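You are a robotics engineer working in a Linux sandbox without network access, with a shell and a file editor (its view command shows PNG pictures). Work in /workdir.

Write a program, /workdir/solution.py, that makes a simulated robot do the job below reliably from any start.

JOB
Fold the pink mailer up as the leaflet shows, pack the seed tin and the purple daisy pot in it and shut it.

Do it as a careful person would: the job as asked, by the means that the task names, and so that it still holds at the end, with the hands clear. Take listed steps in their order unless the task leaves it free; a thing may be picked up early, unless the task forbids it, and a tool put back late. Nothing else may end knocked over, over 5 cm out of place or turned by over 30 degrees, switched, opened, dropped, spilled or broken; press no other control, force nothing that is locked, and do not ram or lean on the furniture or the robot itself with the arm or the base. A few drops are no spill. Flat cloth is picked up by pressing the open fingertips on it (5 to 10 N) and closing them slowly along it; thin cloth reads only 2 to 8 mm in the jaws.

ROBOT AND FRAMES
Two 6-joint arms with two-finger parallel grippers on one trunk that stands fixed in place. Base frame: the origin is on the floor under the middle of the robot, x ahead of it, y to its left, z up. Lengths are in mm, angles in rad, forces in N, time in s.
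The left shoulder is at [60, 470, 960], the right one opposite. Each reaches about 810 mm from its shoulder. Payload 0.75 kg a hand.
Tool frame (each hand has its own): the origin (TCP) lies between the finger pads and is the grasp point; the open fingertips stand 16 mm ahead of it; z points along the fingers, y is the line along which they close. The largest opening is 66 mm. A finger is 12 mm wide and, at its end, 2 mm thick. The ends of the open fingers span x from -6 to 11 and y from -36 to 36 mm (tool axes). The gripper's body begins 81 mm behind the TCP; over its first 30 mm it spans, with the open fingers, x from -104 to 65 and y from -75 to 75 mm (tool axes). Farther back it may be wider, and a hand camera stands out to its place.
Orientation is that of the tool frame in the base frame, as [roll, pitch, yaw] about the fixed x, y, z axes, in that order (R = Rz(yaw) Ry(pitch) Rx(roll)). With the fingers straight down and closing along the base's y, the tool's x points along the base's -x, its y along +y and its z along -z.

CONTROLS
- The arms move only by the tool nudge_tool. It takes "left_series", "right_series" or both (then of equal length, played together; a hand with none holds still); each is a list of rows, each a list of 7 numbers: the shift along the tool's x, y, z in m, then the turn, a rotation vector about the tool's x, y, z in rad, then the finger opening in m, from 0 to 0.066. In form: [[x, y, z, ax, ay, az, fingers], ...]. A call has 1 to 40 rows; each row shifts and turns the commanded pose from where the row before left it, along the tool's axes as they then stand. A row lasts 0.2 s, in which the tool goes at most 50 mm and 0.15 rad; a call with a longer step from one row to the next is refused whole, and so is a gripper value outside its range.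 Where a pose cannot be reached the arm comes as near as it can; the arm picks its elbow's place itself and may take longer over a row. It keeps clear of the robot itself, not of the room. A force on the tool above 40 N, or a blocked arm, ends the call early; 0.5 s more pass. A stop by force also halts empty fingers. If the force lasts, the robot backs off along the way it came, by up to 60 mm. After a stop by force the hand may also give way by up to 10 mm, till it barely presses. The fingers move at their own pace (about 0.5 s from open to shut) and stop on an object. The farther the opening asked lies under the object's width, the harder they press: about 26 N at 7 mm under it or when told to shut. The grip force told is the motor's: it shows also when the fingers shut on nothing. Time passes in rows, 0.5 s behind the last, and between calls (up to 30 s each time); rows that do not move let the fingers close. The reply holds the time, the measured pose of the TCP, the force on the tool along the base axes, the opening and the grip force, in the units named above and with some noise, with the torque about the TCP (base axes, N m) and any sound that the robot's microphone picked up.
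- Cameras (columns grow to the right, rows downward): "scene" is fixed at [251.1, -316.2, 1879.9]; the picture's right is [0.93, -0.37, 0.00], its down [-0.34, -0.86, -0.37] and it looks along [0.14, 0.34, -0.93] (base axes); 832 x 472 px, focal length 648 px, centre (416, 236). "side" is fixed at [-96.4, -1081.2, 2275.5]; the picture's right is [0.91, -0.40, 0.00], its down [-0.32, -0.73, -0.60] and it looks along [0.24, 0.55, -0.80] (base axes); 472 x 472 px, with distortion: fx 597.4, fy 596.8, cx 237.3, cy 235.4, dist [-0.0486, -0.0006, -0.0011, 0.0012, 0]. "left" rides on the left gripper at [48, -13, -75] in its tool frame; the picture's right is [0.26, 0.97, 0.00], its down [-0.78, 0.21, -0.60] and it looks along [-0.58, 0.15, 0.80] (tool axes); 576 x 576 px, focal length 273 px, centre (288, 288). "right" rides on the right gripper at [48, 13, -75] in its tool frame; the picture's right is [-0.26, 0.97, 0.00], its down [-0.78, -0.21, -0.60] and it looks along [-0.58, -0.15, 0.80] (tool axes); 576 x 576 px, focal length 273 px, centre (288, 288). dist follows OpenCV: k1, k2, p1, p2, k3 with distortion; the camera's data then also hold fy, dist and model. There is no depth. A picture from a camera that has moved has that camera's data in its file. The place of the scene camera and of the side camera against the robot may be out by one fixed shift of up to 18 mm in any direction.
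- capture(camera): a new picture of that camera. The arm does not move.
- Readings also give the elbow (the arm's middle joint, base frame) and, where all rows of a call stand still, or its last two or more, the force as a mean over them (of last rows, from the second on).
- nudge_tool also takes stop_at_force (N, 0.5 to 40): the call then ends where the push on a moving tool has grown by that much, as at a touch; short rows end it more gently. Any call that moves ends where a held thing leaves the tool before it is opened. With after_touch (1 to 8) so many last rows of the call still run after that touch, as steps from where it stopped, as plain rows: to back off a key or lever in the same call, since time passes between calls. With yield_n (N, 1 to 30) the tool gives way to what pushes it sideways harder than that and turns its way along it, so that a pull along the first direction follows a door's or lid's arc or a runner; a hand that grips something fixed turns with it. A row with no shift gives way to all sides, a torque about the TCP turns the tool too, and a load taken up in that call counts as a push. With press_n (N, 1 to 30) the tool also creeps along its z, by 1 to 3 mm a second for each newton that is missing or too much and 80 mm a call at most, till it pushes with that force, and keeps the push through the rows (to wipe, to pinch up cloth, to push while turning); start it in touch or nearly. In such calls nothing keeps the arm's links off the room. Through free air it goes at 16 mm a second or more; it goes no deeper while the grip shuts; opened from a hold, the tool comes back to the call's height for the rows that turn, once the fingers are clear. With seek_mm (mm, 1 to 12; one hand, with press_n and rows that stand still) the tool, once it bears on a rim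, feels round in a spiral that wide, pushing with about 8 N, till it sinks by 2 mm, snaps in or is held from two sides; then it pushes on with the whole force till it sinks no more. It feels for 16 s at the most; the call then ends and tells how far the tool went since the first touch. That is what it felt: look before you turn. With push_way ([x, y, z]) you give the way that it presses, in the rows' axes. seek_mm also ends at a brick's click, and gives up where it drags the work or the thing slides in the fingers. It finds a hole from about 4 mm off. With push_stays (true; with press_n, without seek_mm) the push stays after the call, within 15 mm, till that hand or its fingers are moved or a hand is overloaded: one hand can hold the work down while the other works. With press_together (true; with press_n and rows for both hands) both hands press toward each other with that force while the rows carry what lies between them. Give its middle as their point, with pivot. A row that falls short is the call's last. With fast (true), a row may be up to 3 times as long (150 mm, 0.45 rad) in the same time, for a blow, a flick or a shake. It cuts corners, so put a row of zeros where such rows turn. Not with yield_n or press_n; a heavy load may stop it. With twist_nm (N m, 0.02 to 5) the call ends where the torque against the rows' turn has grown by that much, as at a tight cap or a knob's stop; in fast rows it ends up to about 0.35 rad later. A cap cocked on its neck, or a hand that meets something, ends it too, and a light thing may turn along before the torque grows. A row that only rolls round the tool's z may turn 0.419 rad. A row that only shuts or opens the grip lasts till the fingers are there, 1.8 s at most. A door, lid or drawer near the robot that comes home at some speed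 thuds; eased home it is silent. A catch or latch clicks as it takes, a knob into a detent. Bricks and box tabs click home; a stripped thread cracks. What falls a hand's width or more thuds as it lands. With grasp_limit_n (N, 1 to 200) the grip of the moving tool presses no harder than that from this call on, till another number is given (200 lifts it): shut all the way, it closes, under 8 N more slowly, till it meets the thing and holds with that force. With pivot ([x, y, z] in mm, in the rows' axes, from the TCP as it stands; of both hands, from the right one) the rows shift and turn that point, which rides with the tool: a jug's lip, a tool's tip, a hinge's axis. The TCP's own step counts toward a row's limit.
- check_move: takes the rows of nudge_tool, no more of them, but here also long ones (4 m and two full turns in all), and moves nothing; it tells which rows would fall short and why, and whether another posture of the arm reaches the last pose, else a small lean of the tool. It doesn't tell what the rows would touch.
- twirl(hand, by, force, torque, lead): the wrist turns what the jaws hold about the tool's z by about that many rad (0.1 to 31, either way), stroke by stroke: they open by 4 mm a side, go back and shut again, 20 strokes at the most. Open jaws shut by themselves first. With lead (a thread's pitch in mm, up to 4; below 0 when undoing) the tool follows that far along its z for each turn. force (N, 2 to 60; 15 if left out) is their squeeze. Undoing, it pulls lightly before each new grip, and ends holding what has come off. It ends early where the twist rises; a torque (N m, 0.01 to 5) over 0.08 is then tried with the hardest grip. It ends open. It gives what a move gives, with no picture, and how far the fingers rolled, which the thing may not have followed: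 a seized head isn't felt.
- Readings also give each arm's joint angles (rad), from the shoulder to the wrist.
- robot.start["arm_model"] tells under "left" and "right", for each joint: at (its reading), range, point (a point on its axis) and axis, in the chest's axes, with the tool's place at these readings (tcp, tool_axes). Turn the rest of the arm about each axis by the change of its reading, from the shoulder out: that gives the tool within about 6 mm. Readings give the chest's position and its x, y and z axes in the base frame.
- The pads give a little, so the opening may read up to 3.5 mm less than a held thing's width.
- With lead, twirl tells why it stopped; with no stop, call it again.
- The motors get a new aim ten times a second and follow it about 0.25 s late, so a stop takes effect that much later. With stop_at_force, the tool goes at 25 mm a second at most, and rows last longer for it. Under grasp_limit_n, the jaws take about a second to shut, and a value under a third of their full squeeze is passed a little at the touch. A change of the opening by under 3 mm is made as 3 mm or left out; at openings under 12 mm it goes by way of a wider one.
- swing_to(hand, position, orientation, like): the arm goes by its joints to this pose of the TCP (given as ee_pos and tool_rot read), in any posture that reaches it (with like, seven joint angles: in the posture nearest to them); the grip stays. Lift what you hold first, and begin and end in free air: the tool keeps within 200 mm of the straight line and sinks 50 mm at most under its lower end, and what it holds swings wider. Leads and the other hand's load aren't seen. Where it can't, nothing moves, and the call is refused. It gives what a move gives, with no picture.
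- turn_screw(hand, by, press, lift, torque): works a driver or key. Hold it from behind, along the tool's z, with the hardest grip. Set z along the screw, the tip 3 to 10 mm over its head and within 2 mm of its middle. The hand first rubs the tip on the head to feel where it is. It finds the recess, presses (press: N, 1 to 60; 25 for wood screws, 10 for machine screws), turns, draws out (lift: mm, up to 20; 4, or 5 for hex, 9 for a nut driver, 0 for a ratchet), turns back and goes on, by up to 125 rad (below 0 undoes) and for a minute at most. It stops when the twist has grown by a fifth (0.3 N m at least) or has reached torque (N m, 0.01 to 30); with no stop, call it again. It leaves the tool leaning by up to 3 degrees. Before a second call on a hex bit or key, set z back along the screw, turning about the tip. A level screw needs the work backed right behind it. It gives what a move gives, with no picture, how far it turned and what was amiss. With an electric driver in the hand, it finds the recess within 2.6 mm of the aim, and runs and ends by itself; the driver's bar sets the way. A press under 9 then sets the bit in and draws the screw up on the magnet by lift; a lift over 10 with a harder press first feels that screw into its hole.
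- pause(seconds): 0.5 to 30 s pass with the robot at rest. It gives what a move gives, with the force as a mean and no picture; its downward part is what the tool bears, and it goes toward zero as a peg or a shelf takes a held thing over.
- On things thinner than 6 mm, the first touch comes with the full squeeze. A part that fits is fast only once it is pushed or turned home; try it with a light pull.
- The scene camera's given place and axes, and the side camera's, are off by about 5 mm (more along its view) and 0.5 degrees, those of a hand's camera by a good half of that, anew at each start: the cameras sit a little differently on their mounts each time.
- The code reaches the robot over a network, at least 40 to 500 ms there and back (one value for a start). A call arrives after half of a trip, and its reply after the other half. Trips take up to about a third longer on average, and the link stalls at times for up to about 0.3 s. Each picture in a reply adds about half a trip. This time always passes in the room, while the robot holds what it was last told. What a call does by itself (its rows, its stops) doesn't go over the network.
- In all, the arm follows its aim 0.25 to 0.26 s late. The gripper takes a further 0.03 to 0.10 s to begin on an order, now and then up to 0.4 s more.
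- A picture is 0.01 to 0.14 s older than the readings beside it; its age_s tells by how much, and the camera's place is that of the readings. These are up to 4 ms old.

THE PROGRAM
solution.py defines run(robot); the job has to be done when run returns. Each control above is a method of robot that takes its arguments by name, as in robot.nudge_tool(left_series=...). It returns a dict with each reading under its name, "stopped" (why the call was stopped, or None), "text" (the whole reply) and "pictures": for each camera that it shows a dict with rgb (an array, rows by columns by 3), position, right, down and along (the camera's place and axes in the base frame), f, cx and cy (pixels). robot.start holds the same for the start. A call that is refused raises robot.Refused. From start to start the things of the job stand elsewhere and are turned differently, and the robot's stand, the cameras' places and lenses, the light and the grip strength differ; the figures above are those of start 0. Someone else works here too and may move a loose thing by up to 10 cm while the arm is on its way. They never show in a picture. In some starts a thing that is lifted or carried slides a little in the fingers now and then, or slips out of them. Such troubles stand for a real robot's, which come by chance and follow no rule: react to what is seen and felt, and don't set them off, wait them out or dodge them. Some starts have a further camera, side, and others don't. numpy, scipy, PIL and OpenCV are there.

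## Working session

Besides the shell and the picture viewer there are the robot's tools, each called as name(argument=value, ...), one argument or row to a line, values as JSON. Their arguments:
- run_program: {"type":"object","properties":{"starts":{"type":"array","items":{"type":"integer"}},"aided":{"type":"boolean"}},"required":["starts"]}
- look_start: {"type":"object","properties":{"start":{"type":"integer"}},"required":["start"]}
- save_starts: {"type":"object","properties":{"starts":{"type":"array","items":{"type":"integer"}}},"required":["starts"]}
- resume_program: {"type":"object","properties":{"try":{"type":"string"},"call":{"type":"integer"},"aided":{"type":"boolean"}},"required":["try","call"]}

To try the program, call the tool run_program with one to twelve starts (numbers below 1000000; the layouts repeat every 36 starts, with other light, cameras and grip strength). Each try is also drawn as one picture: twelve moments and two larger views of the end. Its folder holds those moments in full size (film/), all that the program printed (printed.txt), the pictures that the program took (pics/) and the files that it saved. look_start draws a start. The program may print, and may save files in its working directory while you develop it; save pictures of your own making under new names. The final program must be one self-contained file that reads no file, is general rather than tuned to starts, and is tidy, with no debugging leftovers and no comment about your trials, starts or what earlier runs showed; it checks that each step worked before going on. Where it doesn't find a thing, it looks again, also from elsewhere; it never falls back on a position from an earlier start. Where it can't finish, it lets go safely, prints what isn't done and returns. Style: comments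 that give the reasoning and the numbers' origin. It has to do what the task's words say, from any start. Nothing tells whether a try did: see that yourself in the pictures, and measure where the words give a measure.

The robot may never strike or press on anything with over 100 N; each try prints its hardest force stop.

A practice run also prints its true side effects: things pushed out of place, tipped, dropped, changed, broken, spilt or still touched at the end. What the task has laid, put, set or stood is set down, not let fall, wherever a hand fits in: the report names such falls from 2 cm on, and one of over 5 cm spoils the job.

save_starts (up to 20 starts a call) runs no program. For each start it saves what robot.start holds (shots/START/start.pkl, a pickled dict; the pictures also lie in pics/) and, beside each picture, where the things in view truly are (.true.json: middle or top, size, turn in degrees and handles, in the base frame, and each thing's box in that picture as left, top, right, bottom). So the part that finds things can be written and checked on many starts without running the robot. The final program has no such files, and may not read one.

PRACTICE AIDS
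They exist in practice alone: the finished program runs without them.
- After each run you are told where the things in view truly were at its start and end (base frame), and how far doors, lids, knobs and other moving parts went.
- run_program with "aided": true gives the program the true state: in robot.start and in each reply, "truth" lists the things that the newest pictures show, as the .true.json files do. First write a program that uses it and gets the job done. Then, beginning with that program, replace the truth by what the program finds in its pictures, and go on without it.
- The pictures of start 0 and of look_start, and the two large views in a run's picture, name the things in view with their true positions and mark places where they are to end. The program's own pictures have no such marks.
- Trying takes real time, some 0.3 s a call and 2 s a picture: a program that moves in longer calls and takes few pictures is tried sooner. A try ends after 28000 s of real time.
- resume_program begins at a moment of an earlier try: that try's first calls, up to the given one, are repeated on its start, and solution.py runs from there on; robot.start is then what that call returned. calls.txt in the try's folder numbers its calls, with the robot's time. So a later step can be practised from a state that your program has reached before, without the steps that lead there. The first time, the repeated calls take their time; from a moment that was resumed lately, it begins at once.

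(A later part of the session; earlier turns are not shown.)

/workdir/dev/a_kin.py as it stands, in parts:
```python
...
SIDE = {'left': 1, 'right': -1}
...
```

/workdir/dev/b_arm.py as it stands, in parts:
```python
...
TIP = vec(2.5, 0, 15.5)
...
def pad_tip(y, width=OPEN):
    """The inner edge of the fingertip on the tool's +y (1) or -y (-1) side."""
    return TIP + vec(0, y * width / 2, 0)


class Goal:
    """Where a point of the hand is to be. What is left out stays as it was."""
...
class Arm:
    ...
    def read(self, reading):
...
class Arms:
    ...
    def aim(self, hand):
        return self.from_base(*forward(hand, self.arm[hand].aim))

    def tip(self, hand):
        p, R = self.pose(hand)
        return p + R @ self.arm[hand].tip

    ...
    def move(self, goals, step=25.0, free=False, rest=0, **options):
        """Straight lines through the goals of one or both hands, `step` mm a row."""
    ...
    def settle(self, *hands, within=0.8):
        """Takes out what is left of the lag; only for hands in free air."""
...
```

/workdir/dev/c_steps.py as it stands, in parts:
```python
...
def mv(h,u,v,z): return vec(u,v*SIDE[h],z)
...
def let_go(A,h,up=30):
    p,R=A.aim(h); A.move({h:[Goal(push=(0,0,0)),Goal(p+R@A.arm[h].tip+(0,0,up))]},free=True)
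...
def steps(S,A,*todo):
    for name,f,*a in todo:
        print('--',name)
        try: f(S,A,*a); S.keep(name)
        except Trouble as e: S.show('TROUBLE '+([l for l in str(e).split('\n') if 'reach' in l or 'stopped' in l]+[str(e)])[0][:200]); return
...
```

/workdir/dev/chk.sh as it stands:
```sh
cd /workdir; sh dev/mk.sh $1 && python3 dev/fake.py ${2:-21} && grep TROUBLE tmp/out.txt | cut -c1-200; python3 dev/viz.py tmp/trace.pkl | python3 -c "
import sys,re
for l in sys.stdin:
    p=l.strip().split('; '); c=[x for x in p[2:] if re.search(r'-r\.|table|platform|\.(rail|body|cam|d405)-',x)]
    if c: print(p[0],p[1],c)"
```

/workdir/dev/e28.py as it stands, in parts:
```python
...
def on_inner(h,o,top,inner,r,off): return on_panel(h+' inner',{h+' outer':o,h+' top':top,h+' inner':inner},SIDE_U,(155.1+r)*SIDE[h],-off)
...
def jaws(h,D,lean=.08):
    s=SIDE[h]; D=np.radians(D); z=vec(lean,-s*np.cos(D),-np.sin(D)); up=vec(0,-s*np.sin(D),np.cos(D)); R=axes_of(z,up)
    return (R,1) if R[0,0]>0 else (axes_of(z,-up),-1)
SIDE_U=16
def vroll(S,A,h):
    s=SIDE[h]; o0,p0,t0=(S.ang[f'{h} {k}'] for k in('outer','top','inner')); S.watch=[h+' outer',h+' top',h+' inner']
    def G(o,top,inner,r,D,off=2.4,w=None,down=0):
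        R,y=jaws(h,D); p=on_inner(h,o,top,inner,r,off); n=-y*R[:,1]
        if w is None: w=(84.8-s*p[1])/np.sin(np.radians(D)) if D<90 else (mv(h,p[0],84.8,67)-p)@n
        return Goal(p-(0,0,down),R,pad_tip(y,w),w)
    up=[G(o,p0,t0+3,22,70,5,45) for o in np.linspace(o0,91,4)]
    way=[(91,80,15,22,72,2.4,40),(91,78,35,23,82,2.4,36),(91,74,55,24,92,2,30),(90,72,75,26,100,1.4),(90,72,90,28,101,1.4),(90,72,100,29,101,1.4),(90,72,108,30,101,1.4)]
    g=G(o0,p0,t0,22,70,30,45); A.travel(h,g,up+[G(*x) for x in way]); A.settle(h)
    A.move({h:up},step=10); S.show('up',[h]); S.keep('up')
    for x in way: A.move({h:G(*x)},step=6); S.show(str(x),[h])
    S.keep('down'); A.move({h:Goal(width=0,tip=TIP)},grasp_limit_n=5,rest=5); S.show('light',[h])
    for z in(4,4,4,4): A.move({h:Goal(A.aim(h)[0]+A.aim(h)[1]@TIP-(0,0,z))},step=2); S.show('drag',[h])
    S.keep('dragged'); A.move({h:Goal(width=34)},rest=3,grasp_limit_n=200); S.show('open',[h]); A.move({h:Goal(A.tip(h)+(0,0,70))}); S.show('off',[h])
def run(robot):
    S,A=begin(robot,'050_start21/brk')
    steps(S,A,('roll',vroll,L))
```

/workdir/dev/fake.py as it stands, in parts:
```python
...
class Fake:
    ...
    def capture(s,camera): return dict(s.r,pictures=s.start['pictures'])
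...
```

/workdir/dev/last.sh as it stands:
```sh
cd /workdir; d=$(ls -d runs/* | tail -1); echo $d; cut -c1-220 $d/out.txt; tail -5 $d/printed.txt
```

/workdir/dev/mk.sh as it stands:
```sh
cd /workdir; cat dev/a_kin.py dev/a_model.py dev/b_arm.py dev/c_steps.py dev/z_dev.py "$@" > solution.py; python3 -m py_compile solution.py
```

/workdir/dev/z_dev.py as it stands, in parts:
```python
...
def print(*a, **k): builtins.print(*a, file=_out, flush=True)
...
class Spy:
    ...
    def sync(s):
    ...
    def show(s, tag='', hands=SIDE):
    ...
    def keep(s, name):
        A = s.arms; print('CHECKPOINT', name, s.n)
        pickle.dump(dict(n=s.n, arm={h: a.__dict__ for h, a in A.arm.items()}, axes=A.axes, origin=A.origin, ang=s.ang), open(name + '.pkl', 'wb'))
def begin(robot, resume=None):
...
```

```bash
cd /workdir; for r in 047 048 049 050 051; do echo == $r; cat runs/${r}_start21/out.txt | cut -c1-220; done; cat dev/viz.py; cat dev/fake.py
```

```text
== 047
-- roll
220 82 |l [ 16.9 100.1  84.2] e[ 1.9  0.8 -1.5] F[-3  2  3] box[0 0 2] -0 0 front=91 back=83 lid=-10 LO=80 LT=5 LI=4 LFE=101 LBE=101 RO=1 RT=1 RFE=96 RBE=95
220 TROUBLE the left arm cannot reach [ -6.9 106.3  94.9] [ 0.4  0.5  2.2  1.8  0.9 -3.1] |l [ 16.9 100.1  84.2] e[ 1.9  0.8 -1.5] F[-3  2  3] |r [-52.3 -26.1  31.5] e[ 0.9 -1.1 -0.5] F[-5 -5 14] w1.8 box[0 0 2] -0 0
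== 048
-- under
213 tilt |l [ 15.4 231.6  10.1] e[ 0.4 -0.4  1.1] F[-1 -1 -4] |r [-53.1 -34.8  40.8] e[ 1.8 -3.1 -0.8] F[ 6  7 -4] w1.8 box[-1 -4 15] -1 8 front=90 back=84 lid=-10 LFE=101 LBE=101 RO=7 RT=1 RFE=96 RBE=95
214 under |l [ 14.5 201.    9.7] e[-0.5 -2.   0.7] F[-2  2  4] box[-1 -4 15] -1 8
215 lifted |l [ 15.7 194.8  24.3] e[ 0.7  1.1 -0.7] F[ 3  1 -6] box[ 0 -5 15] -1 8 LO=5 LT=3 LI=2
216 level |l [ 16.4 178.5  49.4] e[ 1.4 -1.  -0.1] F[-2  2 -5] |r [-53.9 -24.7  31.6] e[ 1.   0.6 -0.4] F[-2 -3 14] w1.8 box[-1  0  1] -2 0 back=83 LO=29 LT=10 LI=9 RO=1
217 52 |l [ 15.3 153.1  75.7] e[ 0.3 -0.2 -0.9] F[ 1  2 -5] box[-1  0  2] -2 0 LO=46 LT=8 LI=6
CHECKPOINT under 217
-- roll
218 82 |l [14.  98.8 87.8] e[-1.  -0.5  2.1] F[-4  3  3] box[0 0 2] -0 0 LO=81 LT=5 LI=4
219 turned |l [-4.4 90.9 87.7] e[ 1.6 -2.7  2. ] F[ 2  0 -5] box[0 0 2] -0 0 LO=86 LT=4 LI=3
220 up |l [-2.6 79.4 88.2] e[ 3.4 -1.4  1.9] F[-4  5  4] w23.0 box[0 0 1] -0 0 LO=91 LT=10 LI=7
CHECKPOINT up 220
221 (91, 20, 8, 12, 4) |l [-3.3 72.9 86.8] e[ 2.7 -3.4  2.4] F[-1  5  4] w29.2 box[0 0 1] -0 0 LT=22 LI=12 LFE=102
222 (91, 40, 8, 12, 4) |l [-3.5 65.1 84.7] e[ 2.5 -5.1  3.7] F[-1  3  5] w36.5 box[0 0 1] -0 0 LT=37
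223 (91, 60, 8, 12, 4) |l [-4.3 62.  78.9] e[ 1.7 -3.8  3. ] F[-1  3  4] w39.8 box[0 0 1] -0 0 LT=51
224 (91, 80, 8, 12, 4) |l [-4.7 60.1 71.2] e[ 1.3 -3.4  1.7] F[-3  2  5] w37.1 box[0 0 1] -0 0 LO=90 LT=71 LI=11 LFE=101
225 (91, 100, 8, 13, 4) |l [-4.8 58.9 64.4] e[ 1.2 -3.7  2. ] F[-3  2  9] w30.4 box[0 0 1] -0 0 back=84 LO=91 LT=83 LI=17 LFE=102 LBE=109
226 (91, 100, 30, 22, 3) |l [-1.8 55.  55.5] e[ 4.2 -2.8  3.8] F[-4  4  8] w31.9 box[0 0 1] -0 0 LT=65 LI=58 LFE=111 LBE=104
227 (90, 95, 50, 28, 2) |l [-1.7 60.6 43.8] e[4.3 1.5 0.2] F[-1  1  5] w24.1 box[1 0 1] -0 0 LO=90 LT=88 LI=63 LFE=95 LBE=92
228 (90, 93, 70, 34, 2) |l [-1.8 64.7 36. ] e[ 4.2 -0.4  2.3] F[-5  6  6] w19.6 box[1 0 1] -0 0 LT=92 LI=70 LFE=93 LBE=90
229 (90, 90, 80, 38, 1) |l [-1.7 66.3 34.6] e[ 4.3 -2.1  5.6] F[-6  8  8] w18.9 box[1 0 1] -0 0
230 (90, 90, 88, 40, 0) |l [-1.7 69.2 34.1] e[ 4.3 -4.5  7.8] F[-7  7  9] w18.4 box[1 0 1] -0 0 back=85 LT=94 LI=68
CHECKPOINT down 230
231 shut |l [-1.7 75.  33.6] e[ 4.3 -4.3  7.7] F[-4  8  9] w18.2 box[1 0 1] -0 0 LFE=92 LBE=89
CHECKPOINT shut 231
232 open |l [-4.8 73.3 29.2] e[ 1.2 -5.9  3.3] F[-3  4  3] w24.1 box[1 0 1] -0 0 LO=89 LT=93 LI=65 LFE=90 LBE=90
233 off |l [ -5.6  70.2 100.8] e[-0.8 -3.1  1.6] F[ 0  0 -4] w24.1 box[1 0 1] -0 0 back=83 LO=52 LT=55 LI=38 LBE=89 RO=0
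CHECKPOINT roll 233
== 049
-- seat
231 open |l [-3.7 84.2 37.1] e[ 2.3 -0.6  3.1] F[-2  4 -2] w25.0 box[1 0 2] -0 1 front=91 back=84 lid=-10 LO=90 LT=88 LI=62 LFE=91 LBE=90 RO=1 RT=1 RFE=96 RBE=95
   >> 232 stopped in row 2 (left hand): the held thing left the tool; the commanded pose is now the measured one
233 z36 w22 |l [-4.8 84.9 38. ] e[1.2 0.1 2. ] F[ 6 -4 -6] w22.0 box[1 0 2] -0 0 LO=89 LT=90 LI=65 LFE=90 LBE=89
   >> 234 stopped in row 3 (left hand): the held thing left the tool; the commanded pose is now the measured one
235 z39 w18 |l [-6.  85.6 41.7] e[-0.   0.8  2.7] F[-1  1 -5] w16.7 box[1 0 2] 1 0 LT=92 LI=71 LFE=91 LBE=90
236 z42 w14 |l [-6.  83.7 42.6] e[-0.  -1.1  0.6] F[ 6 -6 -3] w15.7 box[1 0 2] -0 1 LT=91 LI=73 LFE=90
237 z45 w10.5 |l [-7.5 83.  44.7] e[-1.5 -1.8 -0.3] F[  6  -8 -11] w14.9 box[0 1 4] 1 2 LT=89 LI=76 LFE=89
CHECKPOINT in 237
238 z40 |l [-6.8 82.7 44.1] e[-0.8 -2.1  4.1] F[-3  4  1] w14.8 box[1 1 3] 1 1 LT=88 LI=77 LFE=90
239 z34 |l [-5.8 82.9 42.1] e[ 0.2 -1.9  8.1] F[-3  4  9] w14.8 box[0 1 1] 1 0 front=90 LI=78 LFE=89
240 z28 |l [-5.3 81.4 42.1] e[ 0.7 -3.4 14.1] F[-6  8 20] w14.6 box[1 0 1] 1 0 LO=90 LT=83 LI=82 LFE=90
241 z20 |l [-3.  80.2 41.6] e[ 3.  -4.6 21.6] F[-9 10 28] w14.8 box[ 2 -1  1] -0 0 LFE=93 LBE=91
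242 z12 |l [-1.4 79.3 39.3] e[ 4.6 -5.5 27.3] F[-10  13  33] w15.1 box[ 2 -2  1] -0 0 LI=83 LFE=95 LBE=92
CHECKPOINT deep 242
243 w7 |l [-1.3 77.5 39.3] e[ 4.7 -7.3 27.3] F[-8  9 20] w14.9 box[ 3 -3  1] -0 0 LT=82
244 TROUBLE a move ended early: stopped in row 2 (left hand): the force on the tool passed its limit at 52 N (the readings are from after the stop); the commanded pose is now the measured one |l [-0.4 78.1 39.3] e[0. 0. 
== 050
-- brk
221 45 |l [19.2 73.  82.7] e[4.2 3.9 0.8] F[-2  6  0] box[ 0 -1  1] -0 0 front=91 back=82 lid=-10 LO=91 LT=24 LI=10 LFE=111 LBE=101 RO=1 RT=1 RFE=96 RBE=95
222 75 |l [19.1 65.2 73.7] e[4.1 2.1 0.5] F[-4  8  7] box[ 0 -1  1] -0 0 LT=77 LI=8 LFE=112
223 92 |l [17.6 58.4 70.9] e[ 2.6 -3.5  3.7] F[-3  2  8] box[ 0 -1  1] -0 0 LT=85 LI=10 LFE=105 LBE=100
224 off |l [ 13.7 159.6  77.6] e[-1.3 -0.4 -2.4] F[ 5 -2 -4] box[ 0 -1  1] -0 0 back=83 LO=49 LT=43 LI=2 LFE=101
CHECKPOINT brk 224
-- roll
229 up |l [-5.  65.2 88.3] e[ 1.   0.8 -1.2] F[-5  4  1] w45.2 box[ 0 -1  1] -0 0 LO=87 LT=49
CHECKPOINT up 229
230 (91, 80, 15, 22, 72, 2.4, 40) |l [-5.4 52.3 68.2] e[ 0.6 -1.   0.8] F[-3  3  5] w39.2 box[ 0 -1  1] -0 0 LO=90 LT=82 LI=7
231 (91, 78, 35, 23, 82, 2.4, 36) |l [-4.9 51.3 62.7] e[ 1.1 -2.2  2.3] F[-3  5  5] w36.4 box[ 0 -1  1] -0 0 LO=91 LT=84 LI=16
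232 (91, 74, 55, 24, 92, 2, 30) |l [-4.9 53.8 56.9] e[ 1.1 -2.1  2.8] F[-3  6  6] w30.4 box[ 0 -1  1] -0 0 LT=83 LI=32 LBE=98
233 (90, 72, 75, 26, 100, 1.4) |l [ 0.4 63.8 51.4] e[6.4 2.3 4.1] F[-5 11 10] w28.1 box[ 0 -1  1] -0 0 LO=88 LT=89 LI=49 LFE=95 LBE=89
234 (90, 72, 90, 28, 103, 1.4) |l [ 2.6 66.7 52.1] e[ 8.6 -0.2 10. ] F[-4 10 14] w23.4 box[ 0 -1  1] -0 0 LI=56 LFE=93
235 (90, 72, 100, 29, 103, 1.4) |l [ 2.9 69.  52.7] e[ 8.9 -2.4 12.9] F[ 5 -3 10] w20.2 box[ 1 -1  1] -0 0 LO=89 LI=61 LFE=92
236 (90, 72, 108, 30, 103, 1.4) |l [ 3.  71.8 53.1] e[ 9.  -3.7 14.8] F[ 6 -4 10] w16.6 box[ 0 -1  2] -0 0 LI=68 LFE=91
CHECKPOINT down 236
237 light |l [ 2.9 79.5 54.6] e[ 8.9 -3.5 14.5] F[ 5 -4  8] w16.6 box[ 1 -1  2] -0 0 LI=69 LFE=90
238 drag |l [ 3.6 79.8 52.2] e[ 9.6 -3.2 16.1] F[-2  7 21] w15.7 box[ 1 -1  1] -0 0 back=84 LT=90 LI=74 LBE=90
239 drag |l [ 3.7 79.7 52.1] e[ 9.7 -3.3 20. ] F[ 0  4 24] w15.7 box[ 1 -1  1] -0 0 LFE=89 LBE=89
240 drag |l [ 4.  79.5 51. ] e[10.  -3.5 22.9] F[-3  8 28] w15.8 box[ 1 -1  1] -0 0
241 drag |l [ 6.6 78.7 41.8] e[12.6 -4.3 17.7] F[ 6 -3 20] w19.3 box[ 1 -1  1] -0 0
CHECKPOINT dragged 241
242 open |l [-6.6 80.6 24.6] e[-0.6 -2.4  0.5] F[ 2 -2  4] w34.7 box[0 0 1] -0 0 LBE=90
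243 off |l [-18.9  90.9  49. ] e[-12.2  10.3 -45.7] F[  9 -16 -31] w34.9 box[-5  8  5] 3 1 front=90 LT=85 LI=77 LBE=89 RO=0
CHECKPOINT roll 243
== 051
-- roll
229 up |l [18.3 65.1 88.6] e[ 2.3  0.7 -0.9] F[-5  5  1] w45.2 box[ 0 -1  1] -0 0 front=91 back=83 lid=-10 LO=88 LT=48 LI=2 LFE=101 LBE=100 RO=1 RT=1 RFE=96 RBE=95
CHECKPOINT up 229
230 (91, 80, 15, 22, 72, 2.4, 40) |l [17.9 51.7 68.3] e[ 1.9 -1.6  0.9] F[-4  5  2] w39.2 box[ 0 -1  1] -0 0 LO=91 LT=82 LI=7
231 (91, 78, 35, 23, 82, 2.4, 36) |l [18.4 51.2 62.9] e[ 2.4 -2.3  2.6] F[-5  4  5] w36.4 box[ 0 -1  1] -0 0 LT=84 LI=14
232 (91, 74, 55, 24, 92, 2, 30) |l [18.3 53.7 57.3] e[ 2.3 -2.2  3.3] F[-4  5  5] w30.2 box[ 0 -1  1] -0 0 LT=82 LI=32 LBE=98
233 (90, 72, 75, 26, 100, 1.4) |l [18.2 58.6 50. ] e[ 2.2 -2.9  2.7] F[-3  6  6] w27.5 box[ 0 -1  1] -0 0 LT=86 LI=48 LBE=96
   >> 234 stopped in row 2 (left hand): the held thing left the tool; the commanded pose is now the measured one
235 (90, 72, 90, 28, 101, 1.4) |l [15.2 65.6 42.9] e[-0.8 -1.3  0.8] F[-5  5 -1] w21.8 box[1 0 2] -0 0 LO=90 LT=88 LI=70 LFE=94 LBE=91
   >> 236 stopped in row 1 (left hand): the held thing left the tool; the commanded pose is now the measured one
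237 (90, 72, 100, 29, 101, 1.4) |l [16.1 68.4 43.8] e[ 0.1 -3.   4. ] F[ 6 -9 -6] w17.8 box[1 0 2] -0 0 front=90 back=84 LI=75 LBE=93
238 (90, 72, 108, 30, 101, 1.4) |l [16.1 70.2 44.4] e[ 0.1 -5.2  6.1] F[ 5 -7  0] w16.9 box[1 0 2] -0 0 front=91 LT=86 LI=78 LFE=95
CHECKPOINT down 238
239 light |l [16.2 77.3 46. ] e[ 0.2 -5.3  6.3] F[ 2 -4 -1] w17.1 box[2 0 2] -0 0
240 drag |l [16.7 77.5 45.4] e[ 0.7 -5.1  9.7] F[-6  7 10] w16.9 box[1 0 1] -0 0 front=90
241 drag |l [17.7 77.3 43.4] e[ 1.7 -5.4 11.7] F[-5  3 11] w17.6 box[1 0 1] -0 0
242 drag |l [18.8 76.7 40.3] e[ 2.8 -5.9 12.6] F[-5  6 12] w18.7 box[1 0 1] -0 0 LI=79
243 drag |l [19.7 76.5 37.1] e[ 3.7 -6.1 13.4] F[-2  3 13] w19.8 box[1 0 1] -0 0 LT=85
CHECKPOINT dragged 243
244 open |l [18.8 77.3 30.6] e[ 2.8 -5.3  6.9] F[ 2 -2  3] w33.8 box[1 0 1] -0 0 LO=89 LI=73 LFE=91 LBE=89
245 off |l [ 22.   72.2 109.2] e[ 3.2 -5.1  8.6] F[ 2 -3 -4] w33.8 box[0 1 1] 1 0 back=82 LO=52 LT=51 LI=46 RO=0
CHECKPOINT roll 245
"""viz.py trace.pkl out.png idx...   draws states and lists contacts"""
import sys, pickle
exec(open('/workdir/dev/a_kin.py').read()); rv=turn
exec(open('/workdir/dev/a_model.py').read())
from scipy.spatial import ConvexHull
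def boxpts(x,y,z): return np.array([[a,b,c] for a in x for b in y for c in z],float)
def hand_parts(h,w):
    P={}
    for s in(1,-1):
        st=[(16,-1.5,6.5,2),(0,-7,11,8.5),(-20,-17,18,18.5),(-50,-30,29,29),(-70,-30,29,29)]
        pts=np.array([[x,s*(w/2+y),z] for z,x0,x1,t in st for x in(x0,x1) for y in(0,t)],float)
        P['tip%+d'%s]=pts[:8]; P['fing%+d'%s]=pts[4:]
    P['rail']=boxpts((-22,22),(-76,76),(-95,-70)); P['body']=boxpts((-32,32),(-42,42),(-210,-95))
    P['cam']=boxpts((22,58),(-13*SIDE[h]-11,-13*SIDE[h]+11),(-95,-70)); P['d405']=boxpts((-125,-32),(-23,23),(-130,-88))
    return P
def panel_pts(step=3):
    S={}
    for n,(_,_,_,poly) in PANELS.items():
        a=np.array(poly,'f4'); g=np.mgrid[a[:,0].min():a[:,0].max():step,a[:,1].min():a[:,1].max():step].reshape(2,-1).T
        g=[p for p in g if cv2.pointPolygonTest(a,(float(p[0]),float(p[1])),False)>=0]
        for p,q in zip(a,np.roll(a,-1,0)): g+=list(np.linspace(p,q,int(np.linalg.norm(q-p)/1.5)+2))
        S[n]=np.c_[np.array(g),np.zeros(len(g))]
    return S
PP=panel_pts()
def placed(st):
    Rb,tb=np.eye(3),vec(0,0,0)
    if st.get('box'):
        ax,o=st['frame']; Rb=ax.T@yawed(np.radians(st['box'][1])); tb=ax.T@(st['box'][0]-o); tb[2]=0
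    return {n:(Rb@Q,Rb@t+tb) for n,(Q,t) in panel_poses(st['ang']).items()}
def contacts(st,within=3):
    out=[]; poses=placed(st); H={}
    for h,(p,R,w) in st['hands'].items():
        for k,pts in hand_parts(h,w).items():
            X=pts@R.T+p; eq=ConvexHull(X).equations; H[h,k]=(X,eq)
            if X[:,2].min()<within and not k.startswith('tip'): out.append(f'{h[0]}.{k}-table {X[:,2].min():.0f}')
            ax,o=st['frame']; B=X@ax.T+o; d=np.maximum(B[:,0]-160,B[:,2]-830).min()
            if d<15: out.append(f'{h[0]}.{k}-platform {d:.0f}')
            for n,(Q,t) in poses.items():
                Y=PP[n]@Q.T+t; d=(Y@eq[:,:3].T+eq[:,3]).max(1); i=d.argmin()
                if d[i]-1.4<within: out.append(f'{h[0]}.{k}-{n} {d[i]-1.4:.0f}')
    for (h,k),(X,eq) in H.items():
        for (h2,k2),(X2,eq2) in H.items():
            if h=='left' and h2=='right':
                d=max((X2@eq[:,:3].T+eq[:,3]).min(0).max(),(X@eq2[:,:3].T+eq2[:,3]).min(0).max())
                if d<15: out.append(f'l.{k}-r.{k2} {d:.0f}')
    return out
def draw(st,az,el,size=330,scale=.75,centre=(0,0,80)):
    V=pointing(az,el); V=np.column_stack([-V[:,1],V[:,0],V[:,2]]); im=np.full((size,size,3),255,np.uint8); Z=np.full((size,size),1e9); yy,xx=np.mgrid[:size,:size]
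    def face(X,col,edge=True):
        Y=(X-centre)@V*scale; Y[:,:2]+=size/2; n=np.cross(Y[1]-Y[0],Y[2]-Y[0]); n/=np.linalg.norm(n)+1e-9
        m=np.zeros((size,size),np.uint8); P=np.round(Y[:,:2]*8).astype('i4'); cv2.fillPoly(m,[P],1,shift=3)
        if edge: cv2.polylines(m,[P],True,2,shift=3)
        i=np.nonzero(m); d=np.clip(Y[0,2]-((xx[i]-Y[0,0])*n[0]+(yy[i]-Y[0,1])*n[1])/(n[2] if abs(n[2])>1e-3 else 1e-3),Y[:,2].min(),Y[:,2].max())
        k=d<Z[i]; i=(i[0][k],i[1][k]); Z[i]=d[k]; im[i]=np.where((m[i]==2)[:,None],60,np.array(col)*(.55+.45*abs(n@unit((.3,.5,.8)))))
    for n,(Q,t) in placed(st).items(): face(np.c_[PANELS[n][3],np.zeros(len(PANELS[n][3]))]@Q.T+t,(120,200,255) if 'ear' in n else (200,180,255))
    for h,(p,R,w) in st['hands'].items():
        for k,pts in hand_parts(h,w).items():
            X=pts@R.T+p
            for s in ConvexHull(X).simplices: face(X[s],(230,150,90) if h=='left' else (110,200,110),False)
    cv2.putText(im,f"{st.get('n','')} {st['tag']}",(2,12),0,.45,(0,0,0),1); return im
if __name__=='__main__':
    T=pickle.load(open(sys.argv[1],'rb')); a=sys.argv[2:]
    idx=[i for i,s in enumerate(T) if not a or str(s['n']) in a]
    for i in idx: print(T[i]['n'],T[i]['tag'],*contacts(T[i]),sep='; ')
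    if a: cv2.imwrite('/workdir/tmp/a.png',np.vstack([np.hstack([draw(T[i],*v) for i in idx]) for v in((0,10),(-90,10),(0,89))]))
"""dry run: checks reach only"""
import pickle,sys,os
os.chdir('/workdir/tmp'); exec(open('/workdir/solution.py').read())
class Fake:
    class Refused(Exception): pass
    def __init__(s,n):
        s.start=pickle.load(open(f'/workdir/shots/{n}/start.pkl','rb')); s.start['truth']=__import__('json').load(open(f'/workdir/shots/{n}/pics/000_scene.true.json'))['things']; s.r=dict(s.start); del s.r['truth']; s.start['truth']=[t for t in s.start['truth'] if 'mailer' not in t['name']]; s.r['text']=''; s.r['stopped']=None; s.n=0; s.rows=0
    def put(s,h,p,R,q,w):
        m,_=joint_lag(h,q); a=A_[0].arm[h]; q2=a.aim-a.offset if w is not None else q; p,R=forward(h,q2)
        s.r.update({h+'_ee_pos':p,h+'_tool_rot':Rotation.from_matrix(R).as_euler('xyz'),h+'_joint angles':np.insert(q2,2,0)})
        if w is not None: s.r[h+'_width']=w
    def swing_to(s,hand,position,orientation,**k):
        p,R=np.array(position),Rotation.from_euler('xyz',orientation).as_matrix(); s.put(hand,p,R,nearest_posture(hand,p,R,np.delete(s.r[hand+'_joint angles'],2)),None); return dict(s.r)
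    def nudge_tool(s,**k):
        s.n+=1; s.rows+=max(len(k.get(h+'_series',[])) for h in SIDE)
        for h in SIDE:
            if h+'_series' not in k: s.put(h,None,None,A_[0].arm[h].q_told,A_[0].arm[h].width)
            for r in k.get(h+'_series',[]): assert np.linalg.norm(r[:3])<=.05 and np.linalg.norm(r[3:6])<=.15,r
            if h+'_series' in k: s.put(h,None,None,A_[0].arm[h].q_told,r[6]*1000)
        return dict(s.r)
    def capture(s,camera): return dict(s.r,pictures=s.start['pictures'])
    def pause(s,**k): return dict(s.r)
A_=[]; _init=Arms.__init__
def init(s,r): _init(s,r); A_.append(s)
Arms.__init__=init; _row=Arm.command_for
def row(s,q,*a):
    if abs(q-s.aim).max()>.3: builtins.print('JUMP',s.hand,f.n,s.aim,q)
    return _row(s,q,*a)
Arm.command_for=row; Arm.learn=lambda *a:None
f=Fake(int(sys.argv[1])); run(f); builtins.print('dry ok',f.n,f.rows*.2+f.n*.7)
```

View /workdir/start0/pics/000_scene.png

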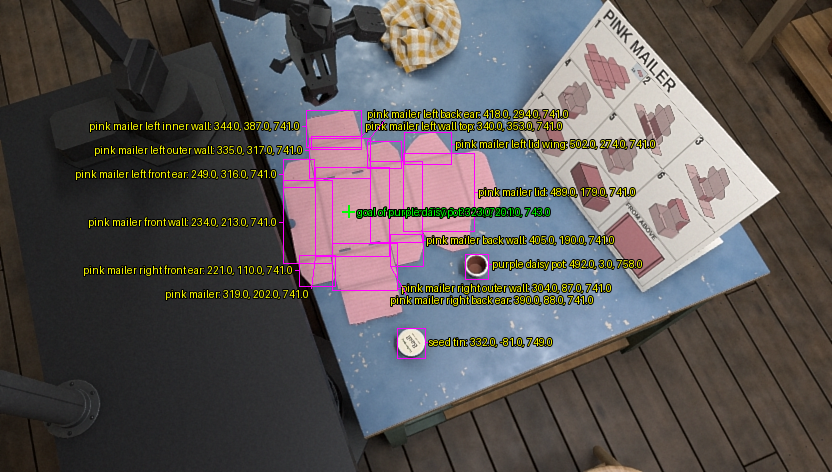

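```bash
cd /workdir; grep -l "LI=1[01][0-9]\|LI=12[0-9]" runs/*/out.txt; for r in $(grep -l "LI=1[01][0-9]\|LI=12[0-9]" runs/*/out.txt | tail -3); do echo == $r; cut -c1-200 $r | tail -32; done
```

```text
runs/034_start21/out.txt
runs/035_start21/out.txt
runs/036_start21/out.txt
runs/037_start21/out.txt
runs/039_start21/out.txt
runs/040_start21/out.txt
== runs/037_start21/out.txt
-- free
183 light |l [-7.5 76.3 30.4] e[ 6.5 -3.   4.5] F[ 0  0 10] w12.4 box[ 0 -2  1] -0 0 front=90 back=79 LO=90 LT=51 LI=122 LFE=90 LBE=90 LW=8 RT=1 RFE=-1 RBE=-7
187 free |l [-8.7 77.2 26.3] e[ 5.3 -2.   0.4] F[ 1 -1  5] w11.3 |r [ -31.7 -214.2  149.6] e[-1.7  0.8 -0.4] F[ 6  5 -3] box[ 0 -2  2] -0 0 front=85 back=80 LT=55 LI=121
CHECKPOINT free 187
-- back
190 wing |l [-9.1 77.5 25.3] e[ 4.9 -1.8 -0.6] F[0 1 4] w11.3 |r [ 75.  -98.4 108.8] e[ 1.2  1.6 -1.9] F[4 1 1] w2.0 box[ 0 -2  1] 1 0 lid=-1 LT=56 LI=120
191 back82 |l [-9.8 77.4 24.9] e[ 4.2 -1.9 -1. ] F[-1  2  5] w10.4 |r [ 69.2 -99.4 111.4] e[-0.2  0.6  0.1] F[ 8  3 -5] w1.8 box[-1 -3  2] -0 1 lid=2 LT=57 LI=121
192 back86 |l [-10.3  77.   24.8] e[ 3.7 -2.3 -1.1] F[-1  0  4] w10.3 |r [  62.5 -100.9  112.2] e[ 0.8 -0.9  0.1] F[ 8  4 -6] w1.8 box[-3 -3  3] -1 1 lid=5 LT=58 LI=120 RW=-1
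193 back90 |l [-10.4  76.6  24.6] e[ 3.6 -2.6 -1.3] F[-1  1  5] w10.3 |r [  57.9 -101.9  112.5] e[ 3.9 -1.9  0.1] F[ 9  3 -6] w1.8 box[-4 -4  3] -2 1 lid=8
194 back92 |l [-10.7  76.4  24.5] e[ 3.3 -2.8 -1.4] F[-2  1  5] w10.3 |r [  54.4 -102.6  113.3] e[ 4.3 -2.6  0.9] F[ 9  3 -6] w1.8 box[-5 -4  3] -2 1 lid=10 LT=59 LW=6
CHECKPOINT back 194
-- down
195 w0 F10 |l [-11.8  77.1  22.1] e[ 2.2 -2.1 -3.8] F[-1  0  4] w10.1 box[-6 -4  3] -3 1 LT=60 LI=119 RW=-2
196 w0 F16 |l [-14.9  80.   17.4] e[-0.9  0.7 -8.5] F[-2  1  5] w9.4 box[-7 -1  3] -2 1
197 w0 F24 |l [-16.8  81.2  12.5] e[ -2.8   1.9 -13.4] F[ 0 -2  6] w9.4 box[-8  0  3] -3 1 lid=9 LT=61 LW=7
198 hard |l [-17.   81.2  12.3] e[ -3.    1.9 -13.6] F[ 4 -5 10] w8.5 box[-9  0  3] -3 1 back=81
199 open |l [-17.1  78.8  13.7] e[ -3.1  -0.5 -12.2] F[ 0  0 -4] w23.8 box[-2  1  3] -3 2 front=81 back=85 lid=5 LT=53 LI=116 RW=-3
CHECKPOINT down 199
== runs/039_start21/out.txt
-- raise
81 79 |l [-15.1 169.3  44. ] e[-1.1  3.6 -3.1] F[-3  3 -1] w10.4 box[0 0 1] -0 0 back=80 LO=8 LT=10 LI=51 LBE=-8 LW=8 RT=1 RFE=1 RBE=-7
82 pinch |l [-15.2 160.6  45.6] e[-1.2 -0.2 -2.3] F[ 0 -2  0] w2.0 box[0 0 1] -0 0 LT=12 LI=59
83 up |l [-16.2  74.8 110.8] e[-2.2  3.4 -6.7] F[-8 10 -3] w1.8 box[0 1 5] 1 2 back=64 LO=86 LT=1 LI=20 LBE=-12 RO=2 RFE=2
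86 off |l [-11.9 143.9 136.6] e[ 0.7  0.4 -0. ] F[ 0  0 -5] w29.9 box[0 0 1] 1 0 back=63 LO=44 LT=0 LI=27 LBE=-8 RO=1 RFE=1 RBE=-6
CHECKPOINT raise 86
-- roll
90 up |l [-9.6 78.1 86.9] e[4.4 1.2 0.6] F[-3  4  4] w25.0 box[0 0 1] 1 0 back=62 LO=85 LT=6 LI=41 LBE=-9
CHECKPOINT up 90
91 (91, 25, 38, 15) |l [-9.7 65.3 83.2] e[ 4.3 -1.5  2.2] F[-4  3  5] w37.1 box[0 0 1] 1 0 back=61 LO=89 LT=10 LI=53
92 (91, 45, 42, 17) |l [-9.6 57.2 76. ] e[ 4.4 -3.2  2.4] F[-4  3  4] w37.3 box[0 0 1] 1 0 back=60 LO=93 LT=13 LI=67
93 (91, 65, 46, 20) |l [-10.1  54.   65.4] e[ 3.9 -2.8  2.1] F[-4  3  5] w31.9 box[0 0 1] 1 0 LO=96 LT=14 LI=91 LBE=-10
94 (90, 80, 52, 24) |l [-11.8  53.4  54. ] e[ 2.2 -4.2  1.3] F[-4  4  4] w29.2 box[0 0 1] 1 0 back=59 LO=97 LT=12 LI=116 LBE=-9
95 (90, 88, 62, 29) |l [-12.2  57.6  41. ] e[ 1.8 -3.  -1.1] F[-4  5  4] w25.4 box[0 0 1] 1 0 LO=95 LT=10 LI=136
96 (90, 90, 76, 35) |l [-11.8  64.9  32.5] e[ 2.2 -1.7 -0.1] F[-5  5  4] w18.4 box[0 0 1] 1 0 back=58 LO=94 LT=8 LI=152
97 (90, 90, 88, 40) |l [-11.2  73.6  25.6] e[ 2.8 -0.1 -0.7] F[-4  7  4] w11.7 box[0 0 1] 1 0 back=59 LO=89 LT=17 LI=154
98 shut |l [-11.   82.1  24.7] e[ 3.   2.8 -1.2] F[-5  7  9] w4.9 box[0 0 1] 1 0 LO=88 LT=26 LBE=-8
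CHECKPOINT shut 98
99 open |l [-11.5  78.6  24.4] e[ 2.5 -0.7 -1.5] F[-2  2  4] w24.1 box[0 0 1] 1 0 back=61 LO=79 LT=15 LI=145
100 off |l [-9.3 76.  94. ] e[ 2.2 -2.6 -0.4] F[ 1 -1 -4] w23.9 box[0 0 1] 1 0 back=63 LO=54 LT=11 LI=90 RO=0
CHECKPOINT roll 101
== runs/040_start21/out.txt
-- cap
191 up |l [-13.4  71.9  74.1] e[ 1.5  3.9 -2. ] F[-4  3  3] w35.1 box[ 0 -3  1] -0 0 front=90 back=78 LO=83 LT=25 LI=71 LFE=90 LBE=89 LW=8 RT=1 RFE=-1 RBE=-7
192 30 0 |l [-12.7  73.4  68.1] e[ 2.2  1.9 -0.8] F[-2  2  4] w27.5 box[ 0 -3  1] -0 0 LO=86 LT=30 LI=86
193 45 0 |l [-12.8  71.5  66.6] e[ 2.   1.4 -1.3] F[-4  3  5] w31.0 box[ 0 -3  1] -0 0 LT=31 LI=88
194 60 2 |l [-12.6  69.4  65.4] e[ 2.3  0.4 -1. ] F[-5  4  9] w31.9 box[ 0 -3  1] -0 0 LO=88 LT=34 LI=89
195 75 4 |l [-12.7  68.3  61.4] e[ 2.2  0.  -3.3] F[-2  3  9] w35.3 box[ 0 -3  1] -0 0 front=89 LO=86 LT=36 LI=94 LBE=88
196 90 6 |l [-12.6  68.   61.4] e[ 2.3 -0.  -1.5] F[-4  3 13] w35.5 box[ 0 -3  1] -0 0 LT=35 LI=97
197 90 12 |l [-12.6  67.6  60.2] e[ 2.3 -0.4 -2.7] F[ 1  0 16] w36.7 box[ 0 -3  1] -0 0 LO=87 LT=38 LI=98 LBE=89
198 90 20 |l [-12.6  67.1  58.8] e[ 2.3 -1.  -4.1] F[ 1 -2 24] w37.6 box[ 0 -3  1] -0 0 LT=46 LI=92
CHECKPOINT cap 198
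-- in
202 free |l [-22.1  76.7  36.7] e[ -7.2   8.6 -26.2] F[1 0 3] w34.2 |r [ -30.2 -214.6  149.9] e[-0.2  0.4 -0.1] F[ 6  4 -2] box[ 3 10 39] 2 27 front=79 back=79 LO=89 LT=54 LI=104 RFE=0
204 in |r [-1.3 22.7 29.6] e[ 8.7 -2.3  4.6] F[-6 -8  6] box[ 7 16 31] 3 21 front=78 LT=49 RO=-32 RT=0 RBE=-10
205 v50 |l [-18.8  80.9  35.1] e[ -3.9  12.9 -27.9] F[0 4 8] w37.1 |r [ 7.1 39.4 24.8] e[ 17.1 -10.6   4.8] F[ -9 -19  12] box[12 21 31] 6 21 back=78 LI=105 RO=-53 RT=7 RFE=2 RBE=-8
206 v62 |l [-16.   84.   35.1] e[ -1.1  16.  -27.8] F[-2  7 10] w37.3 |r [13.8 45.5 23.9] e[ 23.8 -16.5   6.9] F[-13 -29  19] box[17 25 31] 8 21 RO=-59 RT=12
207 TROUBLE a move ended early: stopped in row 2 (right hand): the force on the tool passed its limit at 40 N (the readings are from after the stop); the commanded pose is now the measured one |l [-13
```

```bash
cd /workdir; python3 - <<'E'
s=open('dev/e28.py').read(); s=s[:s.index('def run(robot)')]
s+='''def vroll(S,A,h):
    s=SIDE[h]; S.watch=[h+' outer',h+' top',h+' inner']
    def G(o,top,inner,r,D,off=2.4,w=None,down=0):
        R,y=jaws(h,D); p=on_inner(h,o,top,inner,r,off); n=-y*R[:,1]
        if w is None: w=(84.8-s*p[1])/np.sin(np.radians(D)) if D<90 else (mv(h,p[0],84.8,67)-p)@n
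        return Goal(p-(0,0,down),R,pad_tip(y,w),w)
    way=[(91,80,15,22,72,2.4,40),(91,78,35,23,82,2.4,36),(91,80,50,30,88,2),(90,84,62,44,90,2),(90,86,68,58,90,2)]
    for x in way: A.move({h:G(*x)},step=6); S.show(str(x),[h])
    S.keep('low')
    for x in [(90,84,78,58,90,1.4),(90,76,91,58,90,1.4),(90,68,105,58,90,1.4),(90,64,114,58,90,1.4),(90,64,117,58,90,1.4)]: A.move({h:G(*x)},step=3); S.show(str(x),[h])
    S.keep('in'); A.move({h:Goal(width=0,tip=TIP)},grasp_limit_n=4,rest=5); S.show('light',[h])
    for z in(3,3): A.move({h:Goal(A.aim(h)[0]+A.aim(h)[1]@TIP-(0,0,z))},step=2); S.show('drag',[h])
    S.keep('dragged'); A.move({h:Goal(width=24)},rest=3,grasp_limit_n=200); S.show('open',[h]); A.move({h:Goal(A.tip(h)+(0,0,70))}); S.show('off',[h])
def run(robot):
    S,A=begin(robot,'051_start21/up')
    steps(S,A,('roll',vroll,L))
'''
open('dev/e29.py','w').write(s)
E
sh dev/chk.sh dev/e29.py; cat tmp/out.txt | cut -c1-150
```

```text
dry ok 15 18.3
232 (91, 80, 50, 30, 88, 2) ['l.rail-r.cam 12']
233 (90, 84, 62, 44, 90, 2) ['l.rail-left inner -1', 'l.rail-r.cam 12']
234 (90, 86, 68, 58, 90, 2) ['l.rail-left inner -14', 'l.rail-r.cam 12']
235 (90, 84, 78, 58, 90, 1.4) ['l.rail-left inner -14', 'l.rail-r.cam 12']
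236 (90, 76, 91, 58, 90, 1.4) ['l.rail-left inner -14', 'l.body-left inner 3', 'l.rail-r.cam 12']
237 (90, 68, 105, 58, 90, 1.4) ['l.rail-left inner -14', 'l.body-left inner 3', 'l.rail-r.cam 12']
238 (90, 64, 114, 58, 90, 1.4) ['l.rail-left inner -14', 'l.body-left inner 3', 'l.rail-r.cam 12']
239 (90, 64, 117, 58, 90, 1.4) ['l.rail-left inner -14', 'l.body-left inner 3', 'l.rail-r.cam 12']
240 light ['l.rail-left inner -14', 'l.body-left inner 3', 'l.rail-r.cam 12']
241 drag ['l.rail-left inner -14', 'l.body-left inner 2', 'l.rail-r.cam 15']
242 drag ['l.rail-left inner -14', 'l.body-left inner 0']
243 open ['l.rail-left inner -14', 'l.body-left inner 0']
-- roll
230 (91, 80, 15, 22, 72, 2.4, 40) |l [16.  53.3 67.4] e[ 0. -0.  0.] F[0 0 0] w40.0 front=91 back=83 lid=-10 LO=88 LT=48 LI=2 LFE=101 LBE=100 RO=1 RT=
231 (91, 78, 35, 23, 82, 2.4, 36) |l [16.  53.5 60.3] e[0. 0. 0.] F[0 0 0] w36.0 LO? LT? LI?
232 (91, 80, 50, 30, 88, 2) |l [16.  51.5 49.1] e[0. 0. 0.] F[0 0 0] w33.31966839362465 LO? LT? LI?
233 (90, 84, 62, 44, 90, 2) |l [16.  50.3 31.6] e[-0. -0. -0.] F[0 0 0] w34.52476397586399 LO? LT? LI?
234 (90, 86, 68, 58, 90, 2) |l [16.  49.3 15.4] e[ 0. -0.  0.] F[0 0 0] w35.506306553157614 LO? LT? LI?
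CHECKPOINT low 234
235 (90, 84, 78, 58, 90, 1.4) |l [16.  57.3 12.2] e[0. 0. 0.] F[0 0 0] w27.51666587460124 LO? LT? LI?
236 (90, 76, 91, 58, 90, 1.4) |l [16.  62.3 11.7] e[-0. -0.  0.] F[0 0 0] w22.506319753947846 LO? LT? LI?
237 (90, 68, 105, 58, 90, 1.4) |l [16.  68.5 11.4] e[-0. -0. -0.] F[0 0 0] w16.255555126307183 LO? LT? LI?
238 (90, 64, 114, 58, 90, 1.4) |l [16.  73.8 11.3] e[ 0.  0. -0.] F[0 0 0] w11.024996886036046 LO? LT? LI?
239 (90, 64, 117, 58, 90, 1.4) |l [16.  76.8 11.2] e[ 0. -0.  0.] F[0 0 0] w7.989226119320745 LO? LT? LI?
CHECKPOINT in 239
240 light |l [16.  80.8 11.2] e[-0.  0.  0.] F[0 0 0] LO? LT? LI?
241 drag |l [16.  80.8  8.2] e[-0. -0.  0.] F[0 0 0] LO? LT? LI?
242 drag |l [16.  80.8  5.2] e[ 0. -0.  0.] F[0 0 0] LO? LT? LI?
CHECKPOINT dragged 242
243 open |l [16.  80.8  5.2] e[ 0. -0.  0.] F[0 0 0] w24.0 LO? LT? LI?
244 off |l [16.  80.8 75.2] e[ 0. -0.  0.] F[0 0 0] w24.0 LO? LT? LI?
CHECKPOINT roll 244
```

resume_program(
  try="051_start21",
  call=229,
  aided=true,
)

```text
start 21: the program ran to its end; ended at 554 s after 16 calls; force stops 0; side effects: gift box front is still touched; picture: runs/052_start21/film.png
truly, at the start (base frame, mm): pink mailer middle [344.0, 71.0, 741.0], turned -89.0 degrees; seed tin middle [460.0, -129.0, 749.0], turned 55.0 degrees; pink mailer inside top [348.0, 71.0, 743.0], turned -89.0 degrees; purple daisy pot middle [611.0, -109.0, 758.0], turned -142.0 degrees; pink mailer left back ear middle [427.0, 176.0, 741.0], turned to 0.0 degrees (shut 90.0, open 0.0); pink mailer left outer wall middle [342.0, 187.0, 741.0], turned to -0.0 degrees (shut 90.0, open 0.0); pink mailer left wall top middle [341.0, 223.0, 741.0], turned to 0.0 degrees (shut 90.0, open 0.0); pink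 mailer back wall middle [430.0, 73.0, 741.0], turned to -0.0 degrees (shut 90.0, open 0.0); pink mailer left inner wall middle [341.0, 258.0, 741.0], turned to 0.0 degrees (shut 90.0, open 0.0); pink mailer left front ear middle [257.0, 174.0, 741.0], turned to -0.0 degrees (shut 90.0, open 0.0); pink mailer left lid wing middle [514.0, 170.0, 741.0], turned to 0.0 degrees (shut 90.0, open 0.0); pink mailer front wall middle [258.0, 70.0, 741.0], turned to -0.0 degrees (shut 90.0, open 0.0); pink mailer lid middle [515.0, 74.0, 741.0], turned to -0.0 degrees (shut 90.0, open 0.0); pink mailer right back ear middle [430.0, -31.0, 741.0], turned to 0.0 degrees (shut 90.0, open 0.0); pink mailer right outer wall middle [345.0, -45.0, 741.0], turned to -0.0 degrees (shut 90.0, open 0.0); pink mailer right lid wing middle [517.0, -22.0, 741.0], turned to 0.0 degrees (shut 90.0, open 0.0)
truly, at the end (base frame, mm): pink mailer middle [388.0, 47.0, 741.0], turned -89.0 degrees; seed tin middle [531.0, -191.0, 749.0], turned 55.0 degrees; pink mailer inside top [392.0, 47.0, 743.0], turned -89.0 degrees; purple daisy pot middle [611.0, -109.0, 758.0], turned -142.0 degrees; pink mailer front wall middle [334.0, 45.0, 774.0], turned to 90.3 degrees (shut 90.0, open 0.0); pink mailer left wall top middle [386.0, 127.0, 807.0], turned to 74.9 degrees (shut 90.0, open 0.0); pink mailer right front ear middle [360.0, -31.0, 772.0], turned to 96.5 degrees (shut 90.0, open 0.0); pink mailer left lid wing middle [463.0, 144.0, 856.0], turned to -0.5 degrees (shut 90.0, open 0.0); pink mailer left inner wall middle [386.0, 123.0, 776.0], turned to 104.3 degrees (shut 90.0, open 0.0); pink mailer left outer wall middle [386.0, 130.0, 774.0], turned to 89.7 degrees (shut 90.0, open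 0.0); pink mailer left back ear middle [420.0, 127.0, 775.0], turned to 89.5 degrees (shut 90.0, open 0.0); pink mailer right back ear middle [424.0, -30.0, 775.0], turned to 95.0 degrees (shut 90.0, open 0.0); pink mailer lid middle [465.0, 48.0, 856.0], turned to -10.3 degrees (shut 90.0, open 0.0); pink mailer right outer wall middle [391.0, -69.0, 742.0], turned to 0.5 degrees (shut 90.0, open 0.0); pink mailer back wall middle [446.0, 48.0, 774.0], turned to 83.4 degrees (shut 90.0, open 0.0); pink mailer right wall top middle [392.0, -105.0, 742.0], turned to 0.9 degrees (shut 90.0, open 0.0)
truly, parts that move: pink mailer left back ear turns from 90 (shut) to 0 (open) degrees: 0 at the start, 0 to 100.1 on the way, 89.5 at the end; pink mailer left outer wall turns from 90 (shut) to 0 (open) degrees: -0 at the start, -0 to 90.7 on the way, 89.7 at the end; pink mailer left wall top turns from 90 (shut) to 0 (open) degrees: 0 at the start, 0 to 89.1 on the way, 74.9 at the end; pink mailer back wall turns from 90 (shut) to 0 (open) degrees: -0 at the start, -0 to 83.6 on the way, 83.4 at the end; pink mailer left inner wall turns from 90 (shut) to 0 (open) degrees: 0 at the start, 0 to 110.9 on the way, 104.3 at the end; pink mailer left front ear turns from 90 (shut) to 0 (open) degrees: -0 at the start, -0 to -0 on the way, -0 at the end; pink mailer left lid wing turns from 90 (shut) to 0 (open) degrees: 0 at the start, -0.5 to 0 on the way, -0.5 at the end; pink mailer front wall turns from 90 (shut) to 0 (open) degrees: -0 at the start, -0 to 91.2 on the way, 90.3 at the end
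```

```bash
cd /workdir; sh dev/last.sh | cut -c1-200
```

```text
runs/052_start21
-- roll
230 (91, 80, 15, 22, 72, 2.4, 40) |l [17.8 52.  68.2] e[ 1.8 -1.4  0.8] F[-5  4  3] w39.2 box[ 0 -1  1] -0 0 front=91 back=83 lid=-10 LO=91 LT=82 LI=7 LFE=101 LBE=100 RO=1 RT=1 RFE=96 RBE=95
231 (91, 78, 35, 23, 82, 2.4, 36) |l [18.5 51.1 63.2] e[ 2.5 -2.4  2.9] F[-4  4  5] w36.4 box[ 0 -1  1] -0 0 LT=84 LI=14
232 (91, 80, 50, 30, 88, 2) |l [19.3 50.6 52.1] e[ 3.3 -0.9  3. ] F[-5  6  6] w33.5 box[ 0 -1  1] -0 0 LT=81 LI=40 LBE=97
233 (90, 84, 62, 44, 90, 2) |l [18.6 50.3 33.2] e[2.6 0.  1.7] F[-4  5  5] w33.7 box[ 0 -1  1] -0 0 LT=86 LI=58 LBE=95
234 (90, 86, 68, 58, 90, 2) |l [15.6 50.  13.8] e[-0.4  0.8 -1.6] F[0 2 5] w33.7 box[ 0 -1  1] -0 0 LO=90 LT=88 LI=67 LBE=93
CHECKPOINT low 234
235 (90, 84, 78, 58, 90, 1.4) |l [16.2 57.6 11.9] e[ 0.2  0.3 -0.3] F[ 6 -6 -4] w26.1 box[ 1 -1  2] -0 0 back=84 LT=89 LI=74 LBE=91
236 (90, 76, 91, 58, 90, 1.4) |l [16.1 61.4 12.1] e[ 0.1 -0.9  0.4] F[ 6 -8  0] w23.6 box[ 1 -1  2] -0 0 LO=89 LT=88 LI=78 LBE=90
237 (90, 68, 105, 58, 90, 1.4) |l [16.2 67.5 13.1] e[ 0.2 -1.1  1.7] F[ 5 -4 -1] w17.3 box[ 1 -1  1] -0 0 LT=75 LI=96
   >> 238 stopped in row 1 (left hand): the held thing left the tool; the commanded pose is now the measured one
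239 (90, 64, 114, 58, 90, 1.4) |l [16.2 72.  13.5] e[ 0.2 -1.8  2.2] F[ 4 -6 -7] w12.2 box[ 1 -1  2] -1 0 LO=90 LT=69 LI=107 RO=0
240 (90, 64, 117, 58, 90, 1.4) |l [17.  74.7 14.4] e[ 1.  -2.1  3.2] F[ 2 -3 -8] w8.3 box[ 2 -2  2] -1 1 back=83 LI=111
CHECKPOINT in 240
241 light |l [16.  79.5 14.8] e[ 0.  -1.3  3.6] F[ 0  0 -8] w9.0 box[ 2 -1  3] -1 1
242 drag |l [17.2 79.3 13.5] e[ 1.2 -1.5  5.3] F[-3  5  4] w9.0 box[ 2 -1  1] -1 0 front=90
243 drag |l [18.1 79.1 11.4] e[ 2.1 -1.7  6.2] F[-3  3  6] w9.5 box[ 2 -1  1] -1 0 LT=75 LI=105
CHECKPOINT dragged 243
244 open |l [18.6 77.3 10.1] e[ 2.6 -3.5  4.9] F[0 0 2] w24.3 box[ 2 -1  1] -1 0 LI=104
245 off |l [21.7 72.2 87.9] e[ 3.  -5.1  7.8] F[ 1 -1 -5] w24.3 box[ 2 -1  1] -1 0
CHECKPOINT roll 245
```

```bash
cd /workdir; python3 - <<'E'
s=open('dev/e29.py').read(); s=s[:s.index('def run(robot)')]
s+='''def ridge(S,A,h):
    S.sync(); S.watch=[h+' outer',h+' top',h+' inner']; R,y=jaws(h,80)
    A.move({h:Goal(mv(h,12,78.5,85),R,TIP,0)},free=True,rest=2); A.settle(h); A.move({h:Goal(mv(h,12,78.5,70))},step=4); S.show('on',[h])
    for F in(4,8,14,22): A.move({h:Goal(mv(h,12,78.5,68),push=(0,0,-F))},step=2,rest=1); S.show(f'F{F}',[h]); print(A.text[:300].replace('\\n',' | '))
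    let_go(A,h,30); S.show('off',[h])
def unhold(S,A):
    A.move({Rr:Goal(push=(0,0,0))}); A.move({Rr:Goal(width=40)},rest=2); S.show('open'); A.move({Rr:Goal(A.tip(Rr)-60*A.aim(Rr)[1][:,2])}); S.show('off'); S.capture(camera='scene')
def run(robot):
    S,A=begin(robot,'052_start21/roll')
    steps(S,A,('ridge',ridge,L),('unhold',unhold))
'''
open('dev/e30.py','w').write(s)
E
sh dev/chk.sh dev/e30.py
```

```text
dry ok 10 13.8
```

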